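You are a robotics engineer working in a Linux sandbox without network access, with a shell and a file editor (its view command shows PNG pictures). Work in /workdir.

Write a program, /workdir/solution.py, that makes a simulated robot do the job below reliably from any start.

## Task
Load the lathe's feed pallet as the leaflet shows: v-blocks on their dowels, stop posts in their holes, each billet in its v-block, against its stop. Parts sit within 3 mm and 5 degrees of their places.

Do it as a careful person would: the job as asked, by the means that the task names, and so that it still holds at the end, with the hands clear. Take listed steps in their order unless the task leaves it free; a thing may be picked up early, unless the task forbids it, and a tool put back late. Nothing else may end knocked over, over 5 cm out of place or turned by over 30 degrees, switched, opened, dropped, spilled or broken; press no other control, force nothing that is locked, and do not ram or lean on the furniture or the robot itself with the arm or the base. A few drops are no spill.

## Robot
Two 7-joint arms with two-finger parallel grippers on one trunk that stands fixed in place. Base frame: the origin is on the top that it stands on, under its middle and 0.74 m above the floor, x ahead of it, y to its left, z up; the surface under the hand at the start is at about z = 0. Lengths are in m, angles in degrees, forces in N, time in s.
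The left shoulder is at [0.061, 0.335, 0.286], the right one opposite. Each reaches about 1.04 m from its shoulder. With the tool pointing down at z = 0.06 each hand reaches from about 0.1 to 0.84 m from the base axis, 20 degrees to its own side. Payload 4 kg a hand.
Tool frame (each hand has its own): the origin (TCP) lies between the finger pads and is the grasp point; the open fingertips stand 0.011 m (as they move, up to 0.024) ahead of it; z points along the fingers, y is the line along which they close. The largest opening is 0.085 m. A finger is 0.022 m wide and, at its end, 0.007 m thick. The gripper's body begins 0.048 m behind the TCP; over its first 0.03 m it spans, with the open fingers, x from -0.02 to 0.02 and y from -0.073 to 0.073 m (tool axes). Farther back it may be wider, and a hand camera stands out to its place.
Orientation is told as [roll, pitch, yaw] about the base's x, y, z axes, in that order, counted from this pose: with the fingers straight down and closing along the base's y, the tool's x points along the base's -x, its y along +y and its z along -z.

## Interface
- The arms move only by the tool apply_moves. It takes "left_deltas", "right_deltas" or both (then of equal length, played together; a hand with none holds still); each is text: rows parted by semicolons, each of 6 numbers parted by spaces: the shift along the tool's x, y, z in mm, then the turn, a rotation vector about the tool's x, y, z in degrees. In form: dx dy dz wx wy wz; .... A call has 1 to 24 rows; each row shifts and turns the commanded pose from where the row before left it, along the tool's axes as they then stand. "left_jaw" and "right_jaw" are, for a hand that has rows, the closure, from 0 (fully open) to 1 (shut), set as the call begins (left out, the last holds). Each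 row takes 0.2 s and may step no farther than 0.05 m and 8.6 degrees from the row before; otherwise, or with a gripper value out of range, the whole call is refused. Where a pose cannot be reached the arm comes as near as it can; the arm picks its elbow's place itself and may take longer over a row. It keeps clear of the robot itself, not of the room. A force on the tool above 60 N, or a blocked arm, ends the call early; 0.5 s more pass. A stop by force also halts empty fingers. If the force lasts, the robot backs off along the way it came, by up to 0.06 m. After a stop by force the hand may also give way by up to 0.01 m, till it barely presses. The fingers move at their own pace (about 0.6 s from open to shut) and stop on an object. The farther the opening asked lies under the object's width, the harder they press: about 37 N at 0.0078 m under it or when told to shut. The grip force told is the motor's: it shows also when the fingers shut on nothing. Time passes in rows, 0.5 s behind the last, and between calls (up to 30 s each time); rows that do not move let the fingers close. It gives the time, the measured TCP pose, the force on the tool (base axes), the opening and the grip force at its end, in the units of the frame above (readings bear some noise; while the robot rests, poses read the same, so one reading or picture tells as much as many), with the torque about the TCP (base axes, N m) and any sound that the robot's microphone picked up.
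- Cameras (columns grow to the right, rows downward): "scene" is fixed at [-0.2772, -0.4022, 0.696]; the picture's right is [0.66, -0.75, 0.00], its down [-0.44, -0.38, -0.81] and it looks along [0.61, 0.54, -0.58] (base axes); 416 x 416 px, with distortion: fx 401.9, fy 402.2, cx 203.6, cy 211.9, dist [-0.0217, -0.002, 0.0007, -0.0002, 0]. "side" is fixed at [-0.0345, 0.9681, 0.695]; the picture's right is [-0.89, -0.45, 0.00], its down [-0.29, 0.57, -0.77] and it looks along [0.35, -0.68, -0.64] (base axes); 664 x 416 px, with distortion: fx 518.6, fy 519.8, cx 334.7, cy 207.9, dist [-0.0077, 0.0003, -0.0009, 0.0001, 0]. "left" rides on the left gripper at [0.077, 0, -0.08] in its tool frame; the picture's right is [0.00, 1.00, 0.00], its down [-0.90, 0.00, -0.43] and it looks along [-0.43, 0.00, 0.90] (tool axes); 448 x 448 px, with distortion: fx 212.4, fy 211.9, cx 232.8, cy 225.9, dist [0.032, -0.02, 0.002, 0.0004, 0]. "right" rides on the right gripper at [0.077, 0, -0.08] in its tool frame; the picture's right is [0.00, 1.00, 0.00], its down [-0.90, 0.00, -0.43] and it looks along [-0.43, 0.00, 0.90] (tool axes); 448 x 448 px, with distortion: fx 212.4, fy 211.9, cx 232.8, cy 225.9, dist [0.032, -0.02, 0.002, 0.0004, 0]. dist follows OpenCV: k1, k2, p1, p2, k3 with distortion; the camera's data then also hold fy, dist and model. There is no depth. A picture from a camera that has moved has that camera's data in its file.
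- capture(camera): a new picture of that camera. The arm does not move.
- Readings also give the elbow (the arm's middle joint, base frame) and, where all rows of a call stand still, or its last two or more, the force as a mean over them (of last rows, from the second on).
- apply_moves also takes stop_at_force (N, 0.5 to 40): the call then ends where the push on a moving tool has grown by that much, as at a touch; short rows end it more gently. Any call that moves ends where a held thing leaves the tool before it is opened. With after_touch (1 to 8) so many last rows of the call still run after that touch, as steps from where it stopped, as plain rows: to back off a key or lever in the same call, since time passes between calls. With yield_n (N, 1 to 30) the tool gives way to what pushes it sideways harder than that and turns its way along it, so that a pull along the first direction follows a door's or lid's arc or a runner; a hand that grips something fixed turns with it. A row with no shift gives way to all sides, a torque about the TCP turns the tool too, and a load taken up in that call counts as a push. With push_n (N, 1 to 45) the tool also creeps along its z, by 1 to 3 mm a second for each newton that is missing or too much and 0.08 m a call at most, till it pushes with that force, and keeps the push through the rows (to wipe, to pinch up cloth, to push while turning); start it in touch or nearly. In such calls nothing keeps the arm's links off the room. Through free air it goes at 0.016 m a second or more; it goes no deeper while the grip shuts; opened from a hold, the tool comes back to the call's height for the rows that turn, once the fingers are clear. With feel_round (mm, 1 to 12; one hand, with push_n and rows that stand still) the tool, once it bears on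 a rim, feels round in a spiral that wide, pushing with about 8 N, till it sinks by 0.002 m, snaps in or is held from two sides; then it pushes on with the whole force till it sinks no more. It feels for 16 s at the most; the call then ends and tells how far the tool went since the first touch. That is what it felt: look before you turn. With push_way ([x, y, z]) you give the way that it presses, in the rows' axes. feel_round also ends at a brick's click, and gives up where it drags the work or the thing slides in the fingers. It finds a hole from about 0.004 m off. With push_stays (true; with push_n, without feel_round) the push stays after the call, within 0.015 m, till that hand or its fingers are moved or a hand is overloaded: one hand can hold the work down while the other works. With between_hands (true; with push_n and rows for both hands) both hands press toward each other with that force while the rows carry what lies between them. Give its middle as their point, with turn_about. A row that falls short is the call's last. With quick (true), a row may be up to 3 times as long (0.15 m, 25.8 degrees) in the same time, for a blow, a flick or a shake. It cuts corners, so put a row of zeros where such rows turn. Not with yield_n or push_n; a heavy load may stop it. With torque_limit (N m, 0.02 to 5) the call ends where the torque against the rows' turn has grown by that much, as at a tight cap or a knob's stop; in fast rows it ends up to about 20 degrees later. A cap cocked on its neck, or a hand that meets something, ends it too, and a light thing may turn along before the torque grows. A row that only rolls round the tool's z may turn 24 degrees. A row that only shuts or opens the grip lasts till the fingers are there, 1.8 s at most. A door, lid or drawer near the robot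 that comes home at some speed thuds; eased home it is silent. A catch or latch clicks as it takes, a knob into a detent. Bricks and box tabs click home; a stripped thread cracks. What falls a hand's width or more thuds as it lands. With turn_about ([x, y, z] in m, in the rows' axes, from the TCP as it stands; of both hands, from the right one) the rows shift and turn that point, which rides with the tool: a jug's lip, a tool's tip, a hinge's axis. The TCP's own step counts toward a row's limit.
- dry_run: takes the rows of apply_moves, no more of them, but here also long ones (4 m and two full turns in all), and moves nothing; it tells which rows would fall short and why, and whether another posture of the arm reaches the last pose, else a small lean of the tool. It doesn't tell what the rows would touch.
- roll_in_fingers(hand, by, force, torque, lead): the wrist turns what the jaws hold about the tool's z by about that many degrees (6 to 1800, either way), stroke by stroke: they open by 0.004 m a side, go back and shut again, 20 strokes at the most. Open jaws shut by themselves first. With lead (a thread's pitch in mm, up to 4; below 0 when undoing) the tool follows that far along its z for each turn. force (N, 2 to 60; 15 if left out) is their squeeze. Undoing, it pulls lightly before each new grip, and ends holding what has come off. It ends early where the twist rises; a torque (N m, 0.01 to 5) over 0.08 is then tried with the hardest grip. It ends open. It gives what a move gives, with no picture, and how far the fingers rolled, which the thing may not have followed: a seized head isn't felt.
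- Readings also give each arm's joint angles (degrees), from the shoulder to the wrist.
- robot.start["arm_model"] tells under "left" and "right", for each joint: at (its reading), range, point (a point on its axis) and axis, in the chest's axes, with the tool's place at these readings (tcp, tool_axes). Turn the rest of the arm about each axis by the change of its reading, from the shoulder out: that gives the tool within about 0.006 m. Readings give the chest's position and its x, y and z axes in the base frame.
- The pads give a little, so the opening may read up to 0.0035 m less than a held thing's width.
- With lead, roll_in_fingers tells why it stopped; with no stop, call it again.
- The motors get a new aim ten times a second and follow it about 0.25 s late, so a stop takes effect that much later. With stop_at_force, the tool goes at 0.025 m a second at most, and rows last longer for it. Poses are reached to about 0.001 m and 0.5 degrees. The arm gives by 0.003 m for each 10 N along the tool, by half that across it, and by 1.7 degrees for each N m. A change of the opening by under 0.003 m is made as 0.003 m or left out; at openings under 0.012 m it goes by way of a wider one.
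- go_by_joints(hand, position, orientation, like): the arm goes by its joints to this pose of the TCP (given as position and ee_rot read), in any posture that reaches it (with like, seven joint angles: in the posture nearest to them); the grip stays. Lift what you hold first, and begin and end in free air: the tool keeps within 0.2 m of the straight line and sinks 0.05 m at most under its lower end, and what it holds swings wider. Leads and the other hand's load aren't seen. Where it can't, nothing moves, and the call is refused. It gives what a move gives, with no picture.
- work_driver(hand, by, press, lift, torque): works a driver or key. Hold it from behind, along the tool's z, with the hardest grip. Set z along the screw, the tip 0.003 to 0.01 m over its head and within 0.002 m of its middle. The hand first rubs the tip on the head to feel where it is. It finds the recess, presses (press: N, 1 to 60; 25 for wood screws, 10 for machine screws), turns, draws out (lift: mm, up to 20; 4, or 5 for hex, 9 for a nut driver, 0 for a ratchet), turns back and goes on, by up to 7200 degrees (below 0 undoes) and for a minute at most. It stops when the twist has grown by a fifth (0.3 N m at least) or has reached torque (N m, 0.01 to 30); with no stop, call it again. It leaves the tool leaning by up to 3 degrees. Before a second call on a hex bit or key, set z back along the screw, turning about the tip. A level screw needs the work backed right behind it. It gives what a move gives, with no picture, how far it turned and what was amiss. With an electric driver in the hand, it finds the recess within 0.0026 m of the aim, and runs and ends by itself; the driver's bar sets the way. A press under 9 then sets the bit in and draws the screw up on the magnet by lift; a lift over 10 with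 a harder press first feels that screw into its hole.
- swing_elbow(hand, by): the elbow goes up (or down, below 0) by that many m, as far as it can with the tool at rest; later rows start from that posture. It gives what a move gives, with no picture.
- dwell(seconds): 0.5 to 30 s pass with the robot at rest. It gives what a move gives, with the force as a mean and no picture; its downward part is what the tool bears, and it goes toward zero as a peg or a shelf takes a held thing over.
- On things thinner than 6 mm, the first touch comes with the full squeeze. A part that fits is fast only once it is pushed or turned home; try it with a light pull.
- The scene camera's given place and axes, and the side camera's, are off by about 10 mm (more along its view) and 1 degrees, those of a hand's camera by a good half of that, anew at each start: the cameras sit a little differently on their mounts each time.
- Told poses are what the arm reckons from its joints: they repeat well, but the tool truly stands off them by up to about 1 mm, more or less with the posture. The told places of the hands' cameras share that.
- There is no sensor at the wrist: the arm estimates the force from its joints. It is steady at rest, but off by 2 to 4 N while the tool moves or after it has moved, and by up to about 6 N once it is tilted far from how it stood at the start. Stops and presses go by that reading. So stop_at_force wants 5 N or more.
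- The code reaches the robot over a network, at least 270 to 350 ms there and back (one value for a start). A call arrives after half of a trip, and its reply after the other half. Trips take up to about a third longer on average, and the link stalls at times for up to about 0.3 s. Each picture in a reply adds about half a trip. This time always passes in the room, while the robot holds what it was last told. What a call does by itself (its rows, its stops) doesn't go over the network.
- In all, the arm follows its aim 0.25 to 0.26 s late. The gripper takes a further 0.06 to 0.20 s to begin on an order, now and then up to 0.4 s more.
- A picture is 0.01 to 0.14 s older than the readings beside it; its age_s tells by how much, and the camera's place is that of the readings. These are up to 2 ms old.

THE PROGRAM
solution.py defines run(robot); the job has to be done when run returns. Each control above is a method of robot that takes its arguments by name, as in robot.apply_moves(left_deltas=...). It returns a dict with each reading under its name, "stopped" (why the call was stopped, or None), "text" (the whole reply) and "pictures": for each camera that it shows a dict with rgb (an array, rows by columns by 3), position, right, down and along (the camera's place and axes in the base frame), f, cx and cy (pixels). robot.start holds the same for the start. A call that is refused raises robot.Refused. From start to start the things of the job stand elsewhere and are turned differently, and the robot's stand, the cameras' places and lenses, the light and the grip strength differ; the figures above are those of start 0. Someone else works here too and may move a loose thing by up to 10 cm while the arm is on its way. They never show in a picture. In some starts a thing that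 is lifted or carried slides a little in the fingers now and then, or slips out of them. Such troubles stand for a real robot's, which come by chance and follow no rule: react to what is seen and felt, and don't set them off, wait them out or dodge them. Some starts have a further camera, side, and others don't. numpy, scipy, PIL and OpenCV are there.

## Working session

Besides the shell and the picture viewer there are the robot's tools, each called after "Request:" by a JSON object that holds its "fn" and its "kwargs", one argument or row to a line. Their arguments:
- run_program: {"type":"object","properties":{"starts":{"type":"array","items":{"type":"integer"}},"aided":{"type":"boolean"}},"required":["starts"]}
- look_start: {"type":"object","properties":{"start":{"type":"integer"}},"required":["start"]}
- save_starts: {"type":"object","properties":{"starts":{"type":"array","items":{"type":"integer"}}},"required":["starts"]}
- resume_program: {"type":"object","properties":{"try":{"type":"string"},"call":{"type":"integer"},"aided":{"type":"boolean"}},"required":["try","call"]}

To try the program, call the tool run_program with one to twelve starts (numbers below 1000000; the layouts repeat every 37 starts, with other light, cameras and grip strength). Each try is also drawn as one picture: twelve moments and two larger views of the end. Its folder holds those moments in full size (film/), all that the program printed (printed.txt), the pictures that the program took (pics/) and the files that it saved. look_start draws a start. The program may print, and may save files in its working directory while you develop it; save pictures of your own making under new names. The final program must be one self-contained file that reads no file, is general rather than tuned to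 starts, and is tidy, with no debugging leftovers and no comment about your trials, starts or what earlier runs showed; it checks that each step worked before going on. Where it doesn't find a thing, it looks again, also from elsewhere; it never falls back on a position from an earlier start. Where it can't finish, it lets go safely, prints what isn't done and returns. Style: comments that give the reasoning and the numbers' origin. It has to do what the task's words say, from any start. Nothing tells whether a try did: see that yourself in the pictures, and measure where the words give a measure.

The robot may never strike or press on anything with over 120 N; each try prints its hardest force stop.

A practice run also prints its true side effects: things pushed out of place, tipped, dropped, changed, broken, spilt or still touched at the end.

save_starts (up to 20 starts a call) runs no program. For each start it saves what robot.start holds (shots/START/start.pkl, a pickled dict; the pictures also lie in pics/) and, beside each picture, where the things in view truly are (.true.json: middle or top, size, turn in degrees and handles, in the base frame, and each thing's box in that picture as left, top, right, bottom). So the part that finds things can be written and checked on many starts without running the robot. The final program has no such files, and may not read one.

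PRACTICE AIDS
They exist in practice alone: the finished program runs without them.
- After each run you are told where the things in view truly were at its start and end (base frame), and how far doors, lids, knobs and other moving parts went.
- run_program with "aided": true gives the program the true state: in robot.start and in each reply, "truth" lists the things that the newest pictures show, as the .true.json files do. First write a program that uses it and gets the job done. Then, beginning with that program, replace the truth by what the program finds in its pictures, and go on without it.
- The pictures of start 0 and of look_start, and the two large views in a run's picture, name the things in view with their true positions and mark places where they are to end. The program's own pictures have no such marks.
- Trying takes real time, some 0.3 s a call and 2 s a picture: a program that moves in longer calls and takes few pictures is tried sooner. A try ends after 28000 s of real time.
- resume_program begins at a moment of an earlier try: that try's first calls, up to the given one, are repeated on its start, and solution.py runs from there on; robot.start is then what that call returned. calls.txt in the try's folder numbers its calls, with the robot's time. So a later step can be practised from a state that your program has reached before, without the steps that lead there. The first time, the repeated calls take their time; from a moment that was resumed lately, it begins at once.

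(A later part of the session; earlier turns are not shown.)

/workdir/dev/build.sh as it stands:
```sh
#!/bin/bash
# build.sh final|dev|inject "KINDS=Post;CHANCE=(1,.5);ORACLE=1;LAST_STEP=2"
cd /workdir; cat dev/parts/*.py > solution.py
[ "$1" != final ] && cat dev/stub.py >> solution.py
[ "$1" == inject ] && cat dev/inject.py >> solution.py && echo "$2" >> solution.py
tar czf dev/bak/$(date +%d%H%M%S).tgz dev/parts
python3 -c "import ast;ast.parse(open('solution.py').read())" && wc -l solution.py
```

Request:
{"fn": "run_program", "kwargs": {
  "starts": [1072,1073,1074,1075,1076,1077,1078,1079,1080,1081,1082,1083]
}}

```text
start 1072: the program ran to its end; ended at 772 s after 398 calls; force stops 0; side effects: none; picture: runs/039_start1072/film.png
truly, at the start (base frame, m): pallet plate middle [0.306, 0.063, 0.015], turned -90.0 degrees; blue v-block middle [0.471, 0.376, 0.017], turned -94.0 degrees; stop post middle [0.465, 0.188, 0.038], turned -90.0 degrees; aluminium billet middle [0.38, -0.21, 0.034], turned -90.0 degrees; green v-block middle [0.246, 0.502, 0.013], turned 122.0 degrees; stop post middle [0.465, 0.144, 0.038], turned -90.0 degrees; copper billet middle [0.469, -0.097, 0.014], turned -46.0 degrees; red v-block middle [0.377, 0.459, 0.016], turned 9.0 degrees; stop post middle [0.465, 0.1, 0.038], turned -90.0 degrees; nylon billet middle [0.187, -0.246, 0.02], turned -107.0 degrees; yellow v-block middle [0.273, 0.362, 0.014], turned -160.0 degrees; stop post middle [0.465, 0.056, 0.038], turned -90.0 degrees; steel billet middle [0.504, -0.21, 0.027], turned -90.0 degrees; white v-block middle [0.455, 0.269, 0.012], turned 145.0 degrees; stop post middle [0.465, 0.012, 0.038], turned -90.0 degrees; brass billet middle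 [0.318, -0.21, 0.022], turned -90.0 degrees
truly, at the end (base frame, m): pallet plate middle [0.306, 0.063, 0.015], turned -90.0 degrees; blue v-block middle [0.303, 0.215, 0.036], turned -89.0 degrees; stop post middle [0.372, -0.088, 0.039], turned -119.0 degrees; aluminium billet middle [0.304, 0.215, 0.065], turned 1.0 degrees; green v-block middle [0.304, 0.139, 0.032], turned 91.0 degrees; stop post middle [0.352, -0.012, 0.039], turned -149.0 degrees; copper billet middle [0.304, 0.139, 0.053], turned 1.0 degrees; red v-block middle [0.304, 0.064, 0.035], turned -90.0 degrees; stop post middle [0.372, 0.064, 0.039], turned -180.0 degrees; nylon billet middle [0.304, 0.064, 0.061], turned -180.0 degrees; yellow v-block middle [0.304, -0.013, 0.033], turned -89.0 degrees; stop post middle [0.352, 0.139, 0.039], turned -90.0 degrees; steel billet middle [0.304, -0.013, 0.056], turned -179.0 degrees; white v-block middle [0.304, -0.089, 0.031], turned -90.0 degrees; stop post middle [0.372, 0.216, 0.039], turned -120.0 degrees; brass billet middle [0.304, -0.089, 0.051], turned -180.0 degrees
The pallet is loaded.

start 1073: the program ran to its end; ended at 846 s after 418 calls; force stops 0; side effects: none; picture: runs/039_start1073/film.png
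truly, at the start (base frame, m): pallet plate middle [0.226, 0.211, 0.015], turned -93.0 degrees; blue v-block middle [0.459, 0.548, 0.017], turned -5.0 degrees; stop post middle [0.465, 0.288, 0.038], turned -90.0 degrees; aluminium billet middle [0.38, -0.11, 0.034], turned -90.0 degrees; green v-block middle [0.382, 0.645, 0.013], turned -13.0 degrees; stop post middle [0.465, 0.244, 0.038], turned -90.0 degrees; copper billet middle [0.51, -0.001, 0.014], turned -122.0 degrees; red v-block middle [0.592, 0.589, 0.016], turned -19.0 degrees; stop post middle [0.465, 0.2, 0.038], turned -90.0 degrees; nylon billet middle [0.256, -0.11, 0.031], turned -90.0 degrees; yellow v-block middle [0.263, 0.466, 0.014], turned -79.0 degrees; stop post middle [0.465, 0.156, 0.038], turned -90.0 degrees; steel billet middle [0.47, -0.241, 0.016], turned 100.0 degrees; white v-block middle [0.455, 0.393, 0.012], turned 30.0 degrees; stop post middle [0.465, 0.112, 0.038], turned -90.0 degrees; brass billet middle [0.318, -0.11, 0.022], turned -90.0 degrees
truly, at the end (base frame, m): pallet plate middle [0.226, 0.211, 0.015], turned -93.0 degrees; blue v-block middle [0.231, 0.363, 0.036], turned 87.0 degrees; stop post middle [0.284, 0.055, 0.039], turned 86.0 degrees; aluminium billet middle [0.231, 0.363, 0.065], turned -3.0 degrees; green v-block middle [0.227, 0.286, 0.032], turned -93.0 degrees; stop post middle [0.267, 0.132, 0.039], turned 177.0 degrees; copper billet middle [0.228, 0.286, 0.053], turned -3.0 degrees; red v-block middle [0.223, 0.21, 0.035], turned -93.0 degrees; stop post middle [0.292, 0.207, 0.039], turned -93.0 degrees; nylon billet middle [0.224, 0.21, 0.061], turned 177.0 degrees; yellow v-block middle [0.219, 0.135, 0.033], turned -93.0 degrees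; stop post middle [0.276, 0.284, 0.039], turned -171.0 degrees; steel billet middle [0.219, 0.135, 0.055], turned 177.0 degrees; white v-block middle [0.215, 0.059, 0.031], turned 87.0 degrees; stop post middle [0.299, 0.359, 0.039], turned -93.0 degrees; brass billet middle [0.216, 0.059, 0.051], turned 177.0 degrees
Trouble: the right hand was stopped in row 8 (right hand): the held thing left the tool; the commanded pose is now the measured one.
Trouble: the right hand was stopped in row 11 (right hand): the held thing left the tool; the commanded pose is now the measured one.
The pallet is loaded.

start 1074: the program ran to its end; ended at 769 s after 395 calls; force stops 0; side effects: none; picture: runs/039_start1074/film.png
truly, at the start (base frame, m): pallet plate middle [0.27, 0.039, 0.015], turned -97.0 degrees; blue v-block middle [0.399, 0.331, 0.017], turned 104.0 degrees; stop post middle [0.465, 0.138, 0.038], turned -90.0 degrees; aluminium billet middle [0.38, -0.26, 0.034], turned -90.0 degrees; green v-block middle [0.25, 0.428, 0.013], turned -57.0 degrees; stop post middle [0.465, 0.094, 0.038], turned -90.0 degrees; copper billet middle [0.442, -0.26, 0.024], turned -90.0 degrees; red v-block middle [0.383, 0.506, 0.016], turned -148.0 degrees; stop post middle [0.465, 0.05, 0.038], turned -90.0 degrees; nylon billet middle [0.173, -0.315, 0.02], turned 118.0 degrees; yellow v-block middle [0.176, 0.339, 0.014], turned 76.0 degrees; stop post middle [0.465, 0.006, 0.038], turned -90.0 degrees; steel billet middle [0.464, -0.128, 0.016], turned 130.0 degrees; white v-block middle [0.509, 0.215, 0.012], turned -83.0 degrees; stop post middle [0.465, -0.038, 0.038], turned -90.0 degrees; brass billet middle [0.318, -0.26, 0.022],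 turned -90.0 degrees
truly, at the end (base frame, m): pallet plate middle [0.27, 0.039, 0.015], turned -97.0 degrees; blue v-block middle [0.286, 0.191, 0.036], turned 83.0 degrees; stop post middle [0.317, -0.119, 0.039], turned 24.0 degrees; aluminium billet middle [0.286, 0.191, 0.065], turned 173.0 degrees; green v-block middle [0.277, 0.115, 0.032], turned -97.0 degrees; stop post middle [0.307, -0.042, 0.039], turned -97.0 degrees; copper billet middle [0.277, 0.115, 0.053], turned 173.0 degrees; red v-block middle [0.268, 0.04, 0.035], turned -97.0 degrees; stop post middle [0.336, 0.032, 0.039], turned -127.0 degrees; nylon billet middle [0.268, 0.04, 0.061], turned 173.0 degrees; yellow v-block middle [0.258, -0.035, 0.033], turned 83.0 degrees; stop post middle [0.325, 0.11, 0.039], turned 174.0 degrees; steel billet middle [0.259, -0.036, 0.056], turned -7.0 degrees; white v-block middle [0.248, -0.111, 0.031], turned 83.0 degrees; stop post middle [0.353, 0.182, 0.039], turned 174.0 degrees; brass billet middle [0.25, -0.111, 0.051], turned -7.0 degrees
The pallet is loaded.

start 1075: the program ran to its end; ended at 1034 s after 465 calls; force stops 0; side effects: none; picture: runs/039_start1075/film.png
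truly, at the start (base frame, m): pallet plate middle [0.251, 0.134, 0.015], turned -82.0 degrees; blue v-block middle [0.423, 0.42, 0.017], turned -164.0 degrees; stop post middle [0.415, 0.238, 0.038], turned -90.0 degrees; aluminium billet middle [0.33, -0.16, 0.034], turned -90.0 degrees; green v-block middle [0.196, 0.527, 0.013], turned 27.0 degrees; stop post middle [0.415, 0.194, 0.038], turned -90.0 degrees; copper billet middle [0.392, -0.16, 0.024], turned -90.0 degrees; red v-block middle [0.346, 0.634, 0.016], turned 73.0 degrees; stop post middle [0.415, 0.15, 0.038], turned -90.0 degrees; nylon billet middle [0.206, -0.16, 0.031], turned -90.0 degrees; yellow v-block middle [0.304, 0.404, 0.014], turned 15.0 degrees; stop post middle [0.415, 0.106, 0.038], turned -90.0 degrees; steel billet middle [0.399, -0.037, 0.016], turned -99.0 degrees; white v-block middle [0.44, 0.319, 0.012], turned -53.0 degrees; stop post middle [0.415, 0.062, 0.038], turned -90.0 degrees; brass billet middle [0.268, -0.16, 0.022], turned -90.0 degrees
truly, at the end (base frame, m): pallet plate middle [0.251, 0.134, 0.015], turned -82.0 degrees; blue v-block middle [0.227, 0.285, 0.036], turned -82.0 degrees; stop post middle [0.337, -0.007, 0.039], turned -63.0 degrees; aluminium billet middle [0.228, 0.285, 0.065], turned -172.0 degrees; green v-block middle [0.238, 0.21, 0.032], turned -82.0 degrees; stop post middle [0.307, 0.066, 0.039], turned -82.0 degrees; copper billet middle [0.238, 0.21, 0.053], turned -172.0 degrees; red v-block middle [0.248, 0.134, 0.035], turned 98.0 degrees; stop post middle [0.316, 0.144, 0.039], turned -113.0 degrees; nylon billet middle [0.248, 0.134, 0.061], turned 8.0 degrees; yellow v-block middle [0.259, 0.059, 0.033], turned 98.0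 degrees; stop post middle [0.286, 0.216, 0.039], turned -173.0 degrees; steel billet middle [0.259, 0.059, 0.056], turned -172.0 degrees; white v-block middle [0.269, -0.017, 0.031], turned -82.0 degrees; stop post middle [0.295, 0.294, 0.039], turned -114.0 degrees; brass billet middle [0.269, -0.017, 0.051], turned -172.0 degrees
Trouble: lifting the green v-block, the hand was stopped in row 7 (left hand): the held thing left the tool; the commanded pose is now the measured one.
Trouble: lifting the stop post 5, the hand was stopped in row 7 (right hand): the held thing left the tool; the commanded pose is now the measured one.
The pallet is loaded.

start 1076: the program ran to its end; ended at 826 s after 408 calls; force stops 0; side effects: none; picture: runs/039_start1076/film.png
truly, at the start (base frame, m): pallet plate middle [0.273, 0.218, 0.015], turned 87.0 degrees; blue v-block middle [0.45, 0.497, 0.017], turned -128.0 degrees; stop post middle [0.465, 0.288, 0.038], turned -90.0 degrees; aluminium billet middle [0.38, -0.11, 0.034], turned -90.0 degrees; green v-block middle [0.309, 0.579, 0.013], turned 20.0 degrees; stop post middle [0.465, 0.244, 0.038], turned -90.0 degrees; copper billet middle [0.442, -0.11, 0.024], turned -90.0 degrees; red v-block middle [0.621, 0.546, 0.016], turned -48.0 degrees; stop post middle [0.465, 0.2, 0.038], turned -90.0 degrees; nylon billet middle [0.243, -0.208, 0.02], turned -93.0 degrees; yellow v-block middle [0.291, 0.487, 0.014], turned -95.0 degrees; stop post middle [0.465, 0.156, 0.038], turned -90.0 degrees; steel billet middle [0.526, 0.013, 0.016], turned 23.0 degrees; white v-block middle [0.45, 0.361, 0.012], turned -114.0 degrees; stop post middle [0.465, 0.112, 0.038], turned -90.0 degrees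; brass billet middle [0.318, -0.11, 0.022], turned -90.0 degrees
truly, at the end (base frame, m): pallet plate middle [0.273, 0.218, 0.015], turned 87.0 degrees; blue v-block middle [0.268, 0.067, 0.036], turned -93.0 degrees; stop post middle [0.215, 0.373, 0.039], turned -100.0 degrees; aluminium billet middle [0.268, 0.067, 0.065], turned -3.0 degrees; green v-block middle [0.272, 0.142, 0.032], turned -93.0 degrees; stop post middle [0.231, 0.297, 0.039], turned -4.0 degrees; copper billet middle [0.273, 0.142, 0.053], turned 177.0 degrees; red v-block middle [0.276, 0.218, 0.035], turned -93.0 degrees; stop post middle [0.207, 0.222, 0.039], turned 58.0 degrees; nylon billet middle [0.275, 0.218, 0.061], turned -3.0 degrees; yellow v-block middle [0.28, 0.294, 0.033], turned -93.0 degrees; stop post middle [0.223, 0.145, 0.039], turned -3.0 degrees; steel billet middle [0.279, 0.294, 0.056], turned 177.0 degrees; white v-block middle [0.283, 0.37, 0.031], turned -93.0 degrees; stop post middle [0.199, 0.069, 0.039], turned 176.0 degrees; brass billet middle [0.283, 0.37, 0.051], turned -3.0 degrees
The pallet is loaded.

start 1077: the program ran to its end; ended at 828 s after 399 calls; force stops 0; side effects: none; picture: runs/039_start1077/film.png
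truly, at the start (base frame, m): pallet plate middle [0.277, 0.112, 0.015], turned 102.0 degrees; blue v-block middle [0.401, 0.385, 0.017], turned -72.0 degrees; stop post middle [0.465, 0.188, 0.038], turned -90.0 degrees; aluminium billet middle [0.38, -0.21, 0.034], turned -90.0 degrees; green v-block middle [0.384, 0.559, 0.013], turned -26.0 degrees; stop post middle [0.465, 0.144, 0.038], turned -90.0 degrees; copper billet middle [0.473, -0.108, 0.014], turned -14.0 degrees; red v-block middle [0.513, 0.468, 0.016], turned -71.0 degrees; stop post middle [0.465, 0.1, 0.038], turned -90.0 degrees; nylon billet middle [0.256, -0.21, 0.031], turned -90.0 degrees; yellow v-block middle [0.183, 0.387, 0.014], turned 177.0 degrees; stop post middle [0.465, 0.056, 0.038], turned -90.0 degrees; steel billet middle [0.664, -0.193, 0.016], turned -135.0 degrees; white v-block middle [0.491, 0.276, 0.012], turned 125.0 degrees; stop post middle [0.465, 0.012, 0.038], turned -90.0 degrees; brass billet middle [0.318, -0.21, 0.022], turned -90.0 degrees
truly, at the end (base frame, m): pallet plate middle [0.277, 0.112, 0.015], turned 102.0 degrees; blue v-block middle [0.311, -0.035, 0.036], turned 102.0 degrees; stop post middle [0.181, 0.247, 0.039], turned 43.0 degrees; aluminium billet middle [0.311, -0.035, 0.065], turned 12.0 degrees; green v-block middle [0.296, 0.039, 0.032], turned -78.0 degrees; stop post middle [0.217, 0.177, 0.039], turned 12.0 degrees; copper billet middle [0.296, 0.039, 0.053], turned -168.0 degrees; red v-block middle [0.28, 0.113, 0.035], turned -78.0 degrees; stop post middle [0.213, 0.099, 0.039], turned -78.0 degrees; nylon billet middle [0.28, 0.113, 0.061], turned 12.0 degrees; yellow v-block middle [0.264, 0.187, 0.033], turned 102.0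 degrees; stop post middle [0.248, 0.029, 0.039], turned 12.0 degrees; steel billet middle [0.264, 0.187, 0.056], turned -168.0 degrees; white v-block middle [0.248, 0.262, 0.031], turned 102.0 degrees; stop post middle [0.245, -0.05, 0.039], turned 72.0 degrees; brass billet middle [0.247, 0.262, 0.051], turned -168.0 degrees
The pallet is loaded.

start 1078: the program ran to its end; ended at 1096 s after 541 calls; force stops 0; side effects: none; picture: runs/039_start1078/film.png
truly, at the start (base frame, m): pallet plate middle [0.537, 0.153, 0.015], turned -95.0 degrees; blue v-block middle [0.827, -0.104, 0.017], turned 150.0 degrees; stop post middle [0.638, -0.115, 0.038], turned 180.0 degrees; aluminium billet middle [0.24, -0.03, 0.034], turned -180.0 degrees; green v-block middle [0.968, 0.094, 0.013], turned -102.0 degrees; stop post middle [0.594, -0.115, 0.038], turned 180.0 degrees; copper billet middle [0.376, -0.14, 0.014], turned 152.0 degrees; red v-block middle [0.889, -0.245, 0.016], turned -14.0 degrees; stop post middle [0.55, -0.115, 0.038], turned 180.0 degrees; nylon billet middle [0.187, 0.122, 0.02], turned 86.0 degrees; yellow v-block middle [0.713, 0.064, 0.014], turned 107.0 degrees; stop post middle [0.506, -0.115, 0.038], turned 180.0 degrees; steel billet middle [0.143, -0.153, 0.016], turned 159.0 degrees; white v-block middle [0.726, -0.05, 0.012], turned -34.0 degrees; stop post middle [0.462, -0.115, 0.038], turned -180.0 degrees; brass billet middle [0.176, 0.029, 0.019], turned -175.0 degrees
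truly, at the end (base frame, m): pallet plate middle [0.537, 0.153, 0.015], turned -95.0 degrees; blue v-block middle [0.546, 0.305, 0.036], turned 85.0 degrees; stop post middle [0.59, -0.003, 0.039], turned 176.0 degrees; aluminium billet middle [0.547, 0.305, 0.065], turned 175.0 degrees; green v-block middle [0.54, 0.23, 0.032], turned -95.0 degrees; stop post middle [0.576, 0.074, 0.039], turned 175.0 degrees; copper billet middle [0.542, 0.23, 0.053], turned 175.0 degrees; red v-block middle [0.534, 0.154, 0.035], turned 85.0 degrees; stop post middle [0.602, 0.148, 0.039], turned 175.0 degrees; nylon billet middle [0.534, 0.154, 0.061], turned 175.0 degrees; yellow v-block middle [0.527, 0.078, 0.033], turned -94.0 degrees; stop post middle [0.59, 0.225, 0.039], turned 175.0 degrees; steel billet middle [0.528, 0.077, 0.056], turned 176.0 degrees; white v-block middle [0.521, 0.002, 0.031], turned -95.0 degrees; stop post middle [0.615, 0.299, 0.039], turned 176.0 degrees; brass billet middle [0.522, 0.001, 0.051], turned -5.0 degrees
Trouble: no clear way for the right hand.
The pallet is loaded.

start 1079: the program ran to its end; ended at 910 s after 423 calls; force stops 0; side effects: none; picture: runs/039_start1079/film.png
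truly, at the start (base frame, m): pallet plate middle [0.278, 0.111, 0.015], turned -82.0 degrees; blue v-block middle [0.441, 0.397, 0.017], turned -97.0 degrees; stop post middle [0.465, 0.188, 0.038], turned -90.0 degrees; aluminium billet middle [0.38, -0.21, 0.034], turned -90.0 degrees; green v-block middle [0.224, 0.517, 0.013], turned -54.0 degrees; stop post middle [0.465, 0.144, 0.038], turned -90.0 degrees; copper billet middle [0.481, -0.081, 0.014], turned -85.0 degrees; red v-block middle [0.463, 0.523, 0.016], turned 62.0 degrees; stop post middle [0.465, 0.1, 0.038], turned -90.0 degrees; nylon billet middle [0.256, -0.21, 0.031], turned -90.0 degrees; yellow v-block middle [0.2, 0.393, 0.014], turned 82.0 degrees; stop post middle [0.465, 0.056, 0.038], turned -90.0 degrees; steel billet middle [0.632, -0.172, 0.016], turned -164.0 degrees; white v-block middle [0.464, 0.285, 0.012], turned 37.0 degrees; stop post middle [0.465, 0.012, 0.038], turned -90.0 degrees; brass billet middle [0.318, -0.21, 0.022], turned -90.0 degrees
truly, at the end (base frame, m): pallet plate middle [0.278, 0.111, 0.015], turned -82.0 degrees; blue v-block middle [0.253, 0.262, 0.036], turned -81.0 degrees; stop post middle [0.365, -0.029, 0.039], turned -142.0 degrees; aluminium billet middle [0.254, 0.262, 0.065], turned -171.0 degrees; green v-block middle [0.264, 0.186, 0.032], turned -82.0 degrees; stop post middle [0.334, 0.043, 0.039], turned -171.0 degrees; copper billet middle [0.264, 0.186, 0.053], turned -172.0 degrees; red v-block middle [0.275, 0.111, 0.035], turned 98.0 degrees; stop post middle [0.343, 0.121, 0.039], turned -51.0 degrees; nylon billet middle [0.276, 0.111, 0.061], turned 8.0 degrees; yellow v-block middle [0.287, 0.036, 0.033], turned 98.0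 degrees; stop post middle [0.312, 0.194, 0.039], turned -19.0 degrees; steel billet middle [0.287, 0.036, 0.056], turned 8.0 degrees; white v-block middle [0.297, -0.039, 0.031], turned -82.0 degrees; stop post middle [0.321, 0.272, 0.039], turned -112.0 degrees; brass billet middle [0.297, -0.039, 0.051], turned -172.0 degrees
Trouble: lifting the green v-block, the hand was stopped in row 7 (left hand): the held thing left the tool; the commanded pose is now the measured one.
Trouble: lifting the stop post 2, the hand was stopped in row 7 (left hand): the held thing left the tool; the commanded pose is now the measured one.
The pallet is loaded.

start 1080: the program ran to its end; ended at 732 s after 391 calls; force stops 0; side effects: none; picture: runs/039_start1080/film.png
truly, at the start (base frame, m): pallet plate middle [0.266, 0.181, 0.015], turned -111.0 degrees; blue v-block middle [0.468, 0.498, 0.017], turned -92.0 degrees; stop post middle [0.465, 0.288, 0.038], turned -90.0 degrees; aluminium billet middle [0.38, -0.11, 0.034], turned -90.0 degrees; green v-block middle [0.356, 0.467, 0.013], turned 172.0 degrees; stop post middle [0.465, 0.244, 0.038], turned -90.0 degrees; copper billet middle [0.442, -0.11, 0.024], turned -90.0 degrees; red v-block middle [0.54, 0.603, 0.016], turned -24.0 degrees; stop post middle [0.465, 0.2, 0.038], turned -90.0 degrees; nylon billet middle [0.159, -0.097, 0.02], turned -28.0 degrees; yellow v-block middle [0.212, 0.459, 0.014], turned -94.0 degrees; stop post middle [0.465, 0.156, 0.038], turned -90.0 degrees; steel billet middle [0.516, 0.022, 0.016], turned -48.0 degrees; white v-block middle [0.475, 0.383, 0.012], turned -143.0 degrees; stop post middle [0.465, 0.112, 0.038], turned -90.0 degrees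; brass billet middle [0.318, -0.11, 0.022], turned -90.0 degrees
truly, at the end (base frame, m): pallet plate middle [0.266, 0.181, 0.015], turned -111.0 degrees; blue v-block middle [0.319, 0.324, 0.036], turned -111.0 degrees; stop post middle [0.273, 0.015, 0.039], turned -142.0 degrees; aluminium billet middle [0.32, 0.324, 0.065], turned -21.0 degrees; green v-block middle [0.291, 0.252, 0.032], turned 69.0 degrees; stop post middle [0.282, 0.093, 0.039], turned 129.0 degrees; copper billet middle [0.292, 0.252, 0.053], turned 159.0 degrees; red v-block middle [0.264, 0.182, 0.035], turned -111.0 degrees; stop post middle [0.328, 0.157, 0.039], turned -52.0 degrees; nylon billet middle [0.265, 0.182, 0.061], turned -21.0 degrees; yellow v-block middle [0.237, 0.111, 0.033], turned -111.0 degrees; stop post middle [0.337, 0.235, 0.039], turned -142.0 degrees; steel billet middle [0.237, 0.111, 0.055], turned 159.0 degrees; white v-block middle [0.209, 0.04, 0.031], turned -111.0 degrees; stop post middle [0.383, 0.299, 0.039], turned -51.0 degrees; brass billet middle [0.209, 0.04, 0.051], turned 159.0 degrees
The pallet is loaded.

start 1081: the program ran to its end; ended at 784 s after 399 calls; force stops 0; side effects: none; picture: runs/039_start1081/film.png
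truly, at the start (base frame, m): pallet plate middle [0.248, -0.018, 0.015], turned 71.0 degrees; blue v-block middle [0.557, 0.279, 0.017], turned 52.0 degrees; stop post middle [0.465, 0.088, 0.038], turned -90.0 degrees; aluminium billet middle [0.38, -0.31, 0.034], turned -90.0 degrees; green v-block middle [0.451, 0.355, 0.013], turned -71.0 degrees; stop post middle [0.465, 0.044, 0.038], turned -90.0 degrees; copper billet middle [0.442, -0.31, 0.024], turned -90.0 degrees; red v-block middle [0.625, 0.388, 0.016], turned 162.0 degrees; stop post middle [0.465, 0.0, 0.038], turned -90.0 degrees; nylon billet middle [0.256, -0.31, 0.031], turned -90.0 degrees; yellow v-block middle [0.332, 0.315, 0.014], turned 50.0 degrees; stop post middle [0.465, -0.044, 0.038], turned -90.0 degrees; steel billet middle [0.504, -0.176, 0.016], turned 93.0 degrees; white v-block middle [0.441, 0.223, 0.012], turned 1.0 degrees; stop post middle [0.465, -0.088, 0.038], turned -90.0 degrees; brass billet middle [0.318, -0.31, 0.022], turned -90.0 degrees
truly, at the end (base frame, m): pallet plate middle [0.248, -0.018, 0.015], turned 71.0 degrees; blue v-block middle [0.2, -0.162, 0.036], turned 71.0 degrees; stop post middle [0.236, 0.148, 0.039], turned -19.0 degrees; aluminium billet middle [0.2, -0.162, 0.065], turned -19.0 degrees; green v-block middle [0.225, -0.091, 0.032], turned -109.0 degrees; stop post middle [0.23, 0.069, 0.039], turned -19.0 degrees; copper billet middle [0.224, -0.09, 0.053], turned 161.0 degrees; red v-block middle [0.251, -0.019, 0.035], turned -109.0 degrees; stop post middle [0.186, 0.004, 0.039], turned -139.0 degrees; nylon billet middle [0.25, -0.018, 0.061], turned -19.0 degrees; yellow v-block middle [0.275, 0.054, 0.033], turned 71.0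 degrees; stop post middle [0.179, -0.074, 0.039], turned 71.0 degrees; steel billet middle [0.276, 0.053, 0.056], turned -19.0 degrees; white v-block middle [0.3, 0.125, 0.031], turned 71.0 degrees; stop post middle [0.136, -0.14, 0.039], turned -19.0 degrees; brass billet middle [0.3, 0.125, 0.051], turned -19.0 degrees
The pallet is loaded.

start 1082: the program ran to its end; ended at 801 s after 399 calls; force stops 0; side effects: none; picture: runs/039_start1082/film.png
truly, at the start (base frame, m): pallet plate middle [0.269, 0.114, 0.015], turned -86.0 degrees; blue v-block middle [0.495, 0.396, 0.017], turned -107.0 degrees; stop post middle [0.415, 0.188, 0.038], turned -90.0 degrees; aluminium billet middle [0.33, -0.21, 0.034], turned -90.0 degrees; green v-block middle [0.147, 0.536, 0.013], turned 92.0 degrees; stop post middle [0.415, 0.144, 0.038], turned -90.0 degrees; copper billet middle [0.44, -0.112, 0.014], turned 69.0 degrees; red v-block middle [0.402, 0.563, 0.016], turned 47.0 degrees; stop post middle [0.415, 0.1, 0.038], turned -90.0 degrees; nylon billet middle [0.122, -0.126, 0.02], turned 105.0 degrees; yellow v-block middle [0.327, 0.402, 0.014], turned -42.0 degrees; stop post middle [0.415, 0.056, 0.038], turned -90.0 degrees; steel billet middle [0.454, -0.21, 0.027], turned -90.0 degrees; white v-block middle [0.429, 0.295, 0.012], turned -86.0 degrees; stop post middle [0.415, 0.012, 0.038], turned -90.0 degrees; brass billet middle [0.268, -0.21, 0.022], turned -90.0 degrees
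truly, at the end (base frame, m): pallet plate middle [0.269, 0.114, 0.015], turned -86.0 degrees; blue v-block middle [0.255, 0.266, 0.036], turned 94.0 degrees; stop post middle [0.344, -0.033, 0.039], turned -176.0 degrees; aluminium billet middle [0.257, 0.266, 0.065], turned -176.0 degrees; green v-block middle [0.261, 0.19, 0.032], turned 94.0 degrees; stop post middle [0.32, 0.041, 0.039], turned -176.0 degrees; copper billet middle [0.261, 0.19, 0.053], turned -176.0 degrees; red v-block middle [0.266, 0.114, 0.035], turned 94.0 degrees; stop post middle [0.334, 0.118, 0.039], turned 64.0 degrees; nylon billet middle [0.266, 0.114, 0.061], turned -176.0 degrees; yellow v-block middle [0.271, 0.038, 0.033], turned -86.0 degrees; stop post middle [0.309, 0.193, 0.039], turned -116.0 degrees; steel billet middle [0.272, 0.038, 0.056], turned -176.0 degrees; white v-block middle [0.276, -0.038, 0.031], turned -86.0 degrees; stop post middle [0.324, 0.27, 0.039], turned -116.0 degrees; brass billet middle [0.276, -0.038, 0.051], turned -176.0 degrees
The pallet is loaded.

start 1083: the program ran to its end; ended at 783 s after 403 calls; force stops 0; side effects: none; picture: runs/039_start1083/film.png
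truly, at the start (base frame, m): pallet plate middle [0.248, 0.078, 0.015], turned -96.0 degrees; blue v-block middle [0.399, 0.413, 0.017], turned -95.0 degrees; stop post middle [0.415, 0.188, 0.038], turned -90.0 degrees; aluminium billet middle [0.33, -0.21, 0.034], turned -90.0 degrees; green v-block middle [0.185, 0.519, 0.013], turned -142.0 degrees; stop post middle [0.415, 0.144, 0.038], turned -90.0 degrees; copper billet middle [0.453, -0.098, 0.014], turned -42.0 degrees; red v-block middle [0.489, 0.509, 0.016], turned -96.0 degrees; stop post middle [0.415, 0.1, 0.038], turned -90.0 degrees; nylon billet middle [0.052, -0.217, 0.02], turned -84.0 degrees; yellow v-block middle [0.245, 0.34, 0.014], turned -49.0 degrees; stop post middle [0.415, 0.056, 0.038], turned -90.0 degrees; steel billet middle [0.513, -0.217, 0.021], turned 22.0 degrees; white v-block middle [0.416, 0.278, 0.012], turned -74.0 degrees; stop post middle [0.415, 0.012, 0.038], turned -90.0 degrees; brass billet middle [0.268, -0.21, 0.022], turned -90.0 degrees
truly, at the end (base frame, m): pallet plate middle [0.248, 0.078, 0.015], turned -96.0 degrees; blue v-block middle [0.261, 0.23, 0.036], turned -96.0 degrees; stop post middle [0.297, -0.08, 0.039], turned 143.0 degrees; aluminium billet middle [0.262, 0.23, 0.065], turned 174.0 degrees; green v-block middle [0.253, 0.154, 0.032], turned 84.0 degrees; stop post middle [0.286, -0.002, 0.039], turned -96.0 degrees; copper billet middle [0.254, 0.154, 0.053], turned -6.0 degrees; red v-block middle [0.245, 0.078, 0.035], turned -96.0 degrees; stop post middle [0.313, 0.072, 0.039], turned -97.0 degrees; nylon billet middle [0.245, 0.078, 0.061], turned 174.0 degrees; yellow v-block middle [0.237, 0.003, 0.033], turned 84.0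 degrees; stop post middle [0.302, 0.149, 0.039], turned -97.0 degrees; steel billet middle [0.238, 0.003, 0.056], turned 174.0 degrees; white v-block middle [0.229, -0.073, 0.031], turned 84.0 degrees; stop post middle [0.33, 0.223, 0.039], turned -156.0 degrees; brass billet middle [0.23, -0.073, 0.051], turned 174.0 degrees
The pallet is loaded.
```

```bash
cd /workdir; cp solution.py dev/bak/final_039.py; cat dev/check.py; python3 dev/check.py <<'E'
1072: 306 63 -90|303 215 304 139 304 64 304 -13 304 -89|304 215 304 139 304 64 304 -13 304 -89|372 -88 352 -12 372 64 352 139 372 216
1073: 226 211 -93|231 363 227 286 223 210 219 135 215 59|231 363 228 286 224 210 219 135 216 59|284 55 267 132 292 207 276 284 299 359
1074: 270 39 -97|286 191 277 115 268 40 258 -35 248 -111|286 191 277 115 268 40 259 -36 250 -111|317 -119 307 -42 336 32 325 110 353 182
1075: 251 134 -82|227 285 238 210 248 134 259 59 269 -17|228 285 238 210 248 134 259 59 269 -17|337 -7 307 66 316 144 286 216 295 294
1076: 273 218 87|268 67 272 142 276 218 280 294 283 370|268 67 273 142 275 218 279 294 283 370|215 373 231 297 207 222 223 145 199 69
1077: 277 112 102|311 -35 296 39 280 113 264 187 248 262|311 -35 296 39 280 113 264 187 247 262|181 247 217 177 213 99 248 29 245 -50
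1078: 537 153 -95|546 305 540 230 534 154 527 78 521 2|547 305 542 230 534 154 528 77 522 1|590 -3 576 74 602 148 590 225 615 299
1079: 278 111 -82|253 262 264 186 275 111 287 36 297 -39|254 262 264 186 276 111 287 36 297 -39|365 -29 334 43 343 121 312 194 321 272
1080: 266 181 -111|319 324 291 252 264 182 237 111 209 40|320 324 292 252 265 182 237 111 209 40|273 15 282 93 328 157 337 235 383 299
1081: 248 -18 71|200 -162 225 -91 251 -19 275 54 300 125|200 -162 224 -90 250 -18 276 53 300 125|236 148 230 69 186 4 179 -74 136 -140
1082: 269 114 -86|255 266 261 190 266 114 271 38 276 -38|257 266 261 190 266 114 272 38 276 -38|344 -33 320 41 334 118 309 193 324 270
1083: 248 78 -96|261 230 253 154 245 78 237 3 229 -73|262 230 254 154 245 78 238 3 230 -73|297 -80 286 -2 313 72 302 149 330 223
E
```

```text
import numpy as np,sys
# per start: pallet x y yaw | 5 blocks x y | 5 billets x y (stations 1..5) | posts x y (any order), in mm
for line in sys.stdin:
    if not line.strip(): continue
    tag,rest=line.split(':'); P,B,L,S=[np.array(p.split(),float) for p in rest.split('|')]
    a=np.radians(P[2]); R=np.array([[np.cos(a),-np.sin(a)],[np.sin(a),np.cos(a)]])
    B,L,S=[(v.reshape(-1,2)-P[:2])@R for v in (B,L,S)]; xs=76.*np.arange(-2,3)
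    # the told yaw is rounded to a degree: refine it within that
    hole=np.array([65.5,45.5,65.5,45.5,65.5]); S=S[S[:,0].argsort()]
    want=[np.c_[xs,np.full(5,-2.5)],np.c_[xs,hole-8-np.array([60,40,60,40,60])],np.c_[xs,hole]]
    best=min(([np.linalg.norm(v@np.array([[np.cos(d),-np.sin(d)],[np.sin(d),np.cos(d)]])-w,axis=1).max() for v,w in zip((B,L,S),want)] for d in np.radians(np.linspace(-.5,.5,11))),key=sum)
    print(tag,'worst mm: blocks %.1f billets %.1f posts %.1f'%tuple(best))
1072 worst mm: blocks 1.1 billets 1.1 posts 1.1
1073 worst mm: blocks 1.2 billets 1.2 posts 1.0
1074 worst mm: blocks 1.4 billets 1.0 posts 1.3
1075 worst mm: blocks 1.1 billets 1.1 posts 1.0
1076 worst mm: blocks 1.0 billets 1.3 posts 1.0
1077 worst mm: blocks 1.2 billets 1.2 posts 0.9
1078 worst mm: blocks 1.4 billets 1.5 posts 1.3
1079 worst mm: blocks 1.1 billets 1.0 posts 1.2
1080 worst mm: blocks 0.8 billets 1.4 posts 1.3
1081 worst mm: blocks 1.3 billets 1.2 posts 1.1
1082 worst mm: blocks 1.5 billets 0.8 posts 0.6
1083 worst mm: blocks 0.9 billets 0.7 posts 1.1
```

View /workdir/runs/039_start1078/film.png

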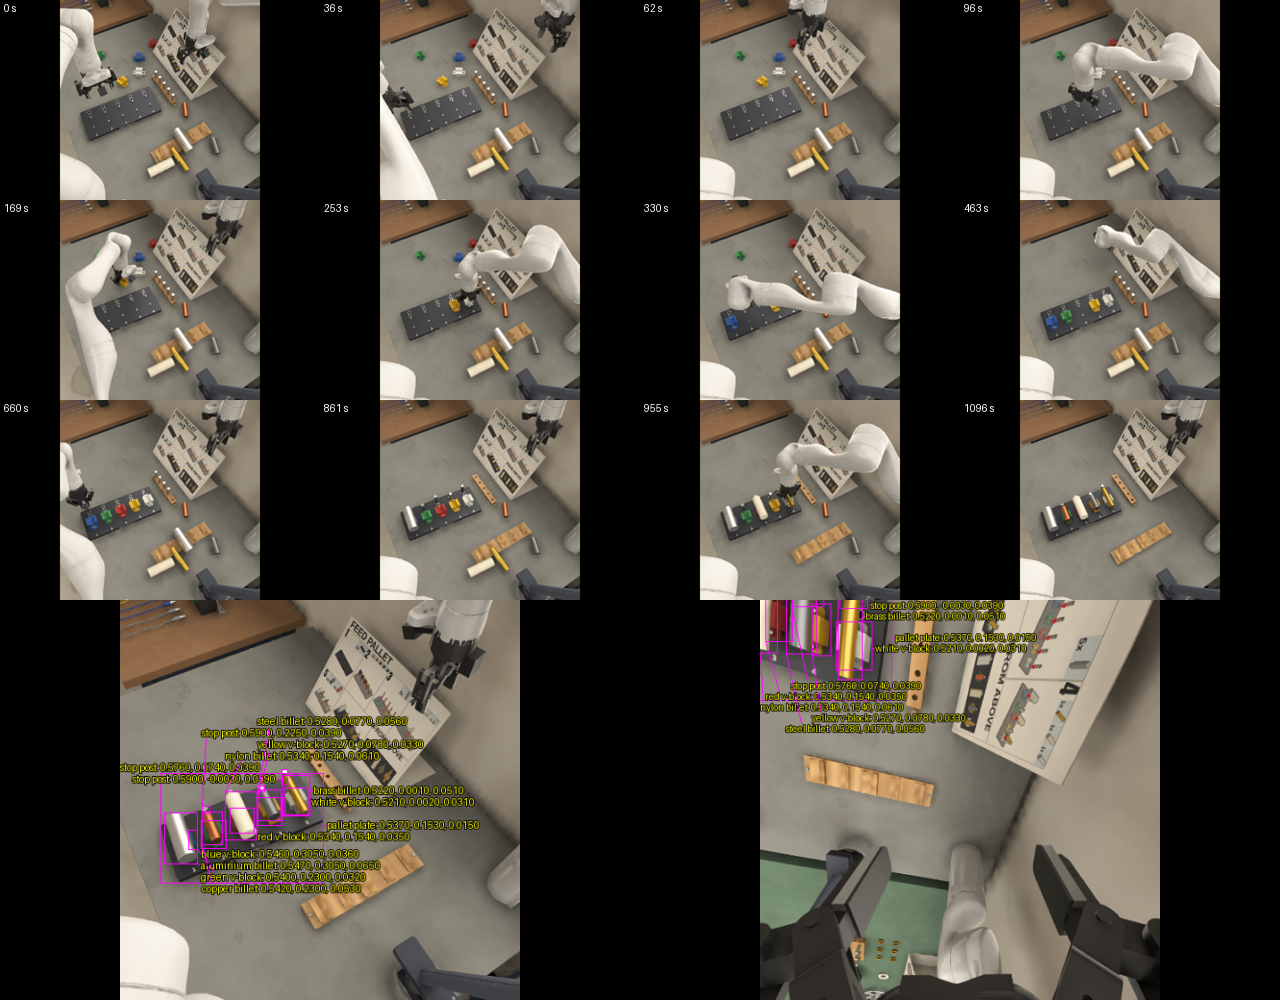

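```bash
cd /workdir
dev/build.sh inject "CHANCE={Block:(),Post:(1,),Billet:()};ORACLE=0;LAST_STEP=2"
```

```text
2181 solution.py
```

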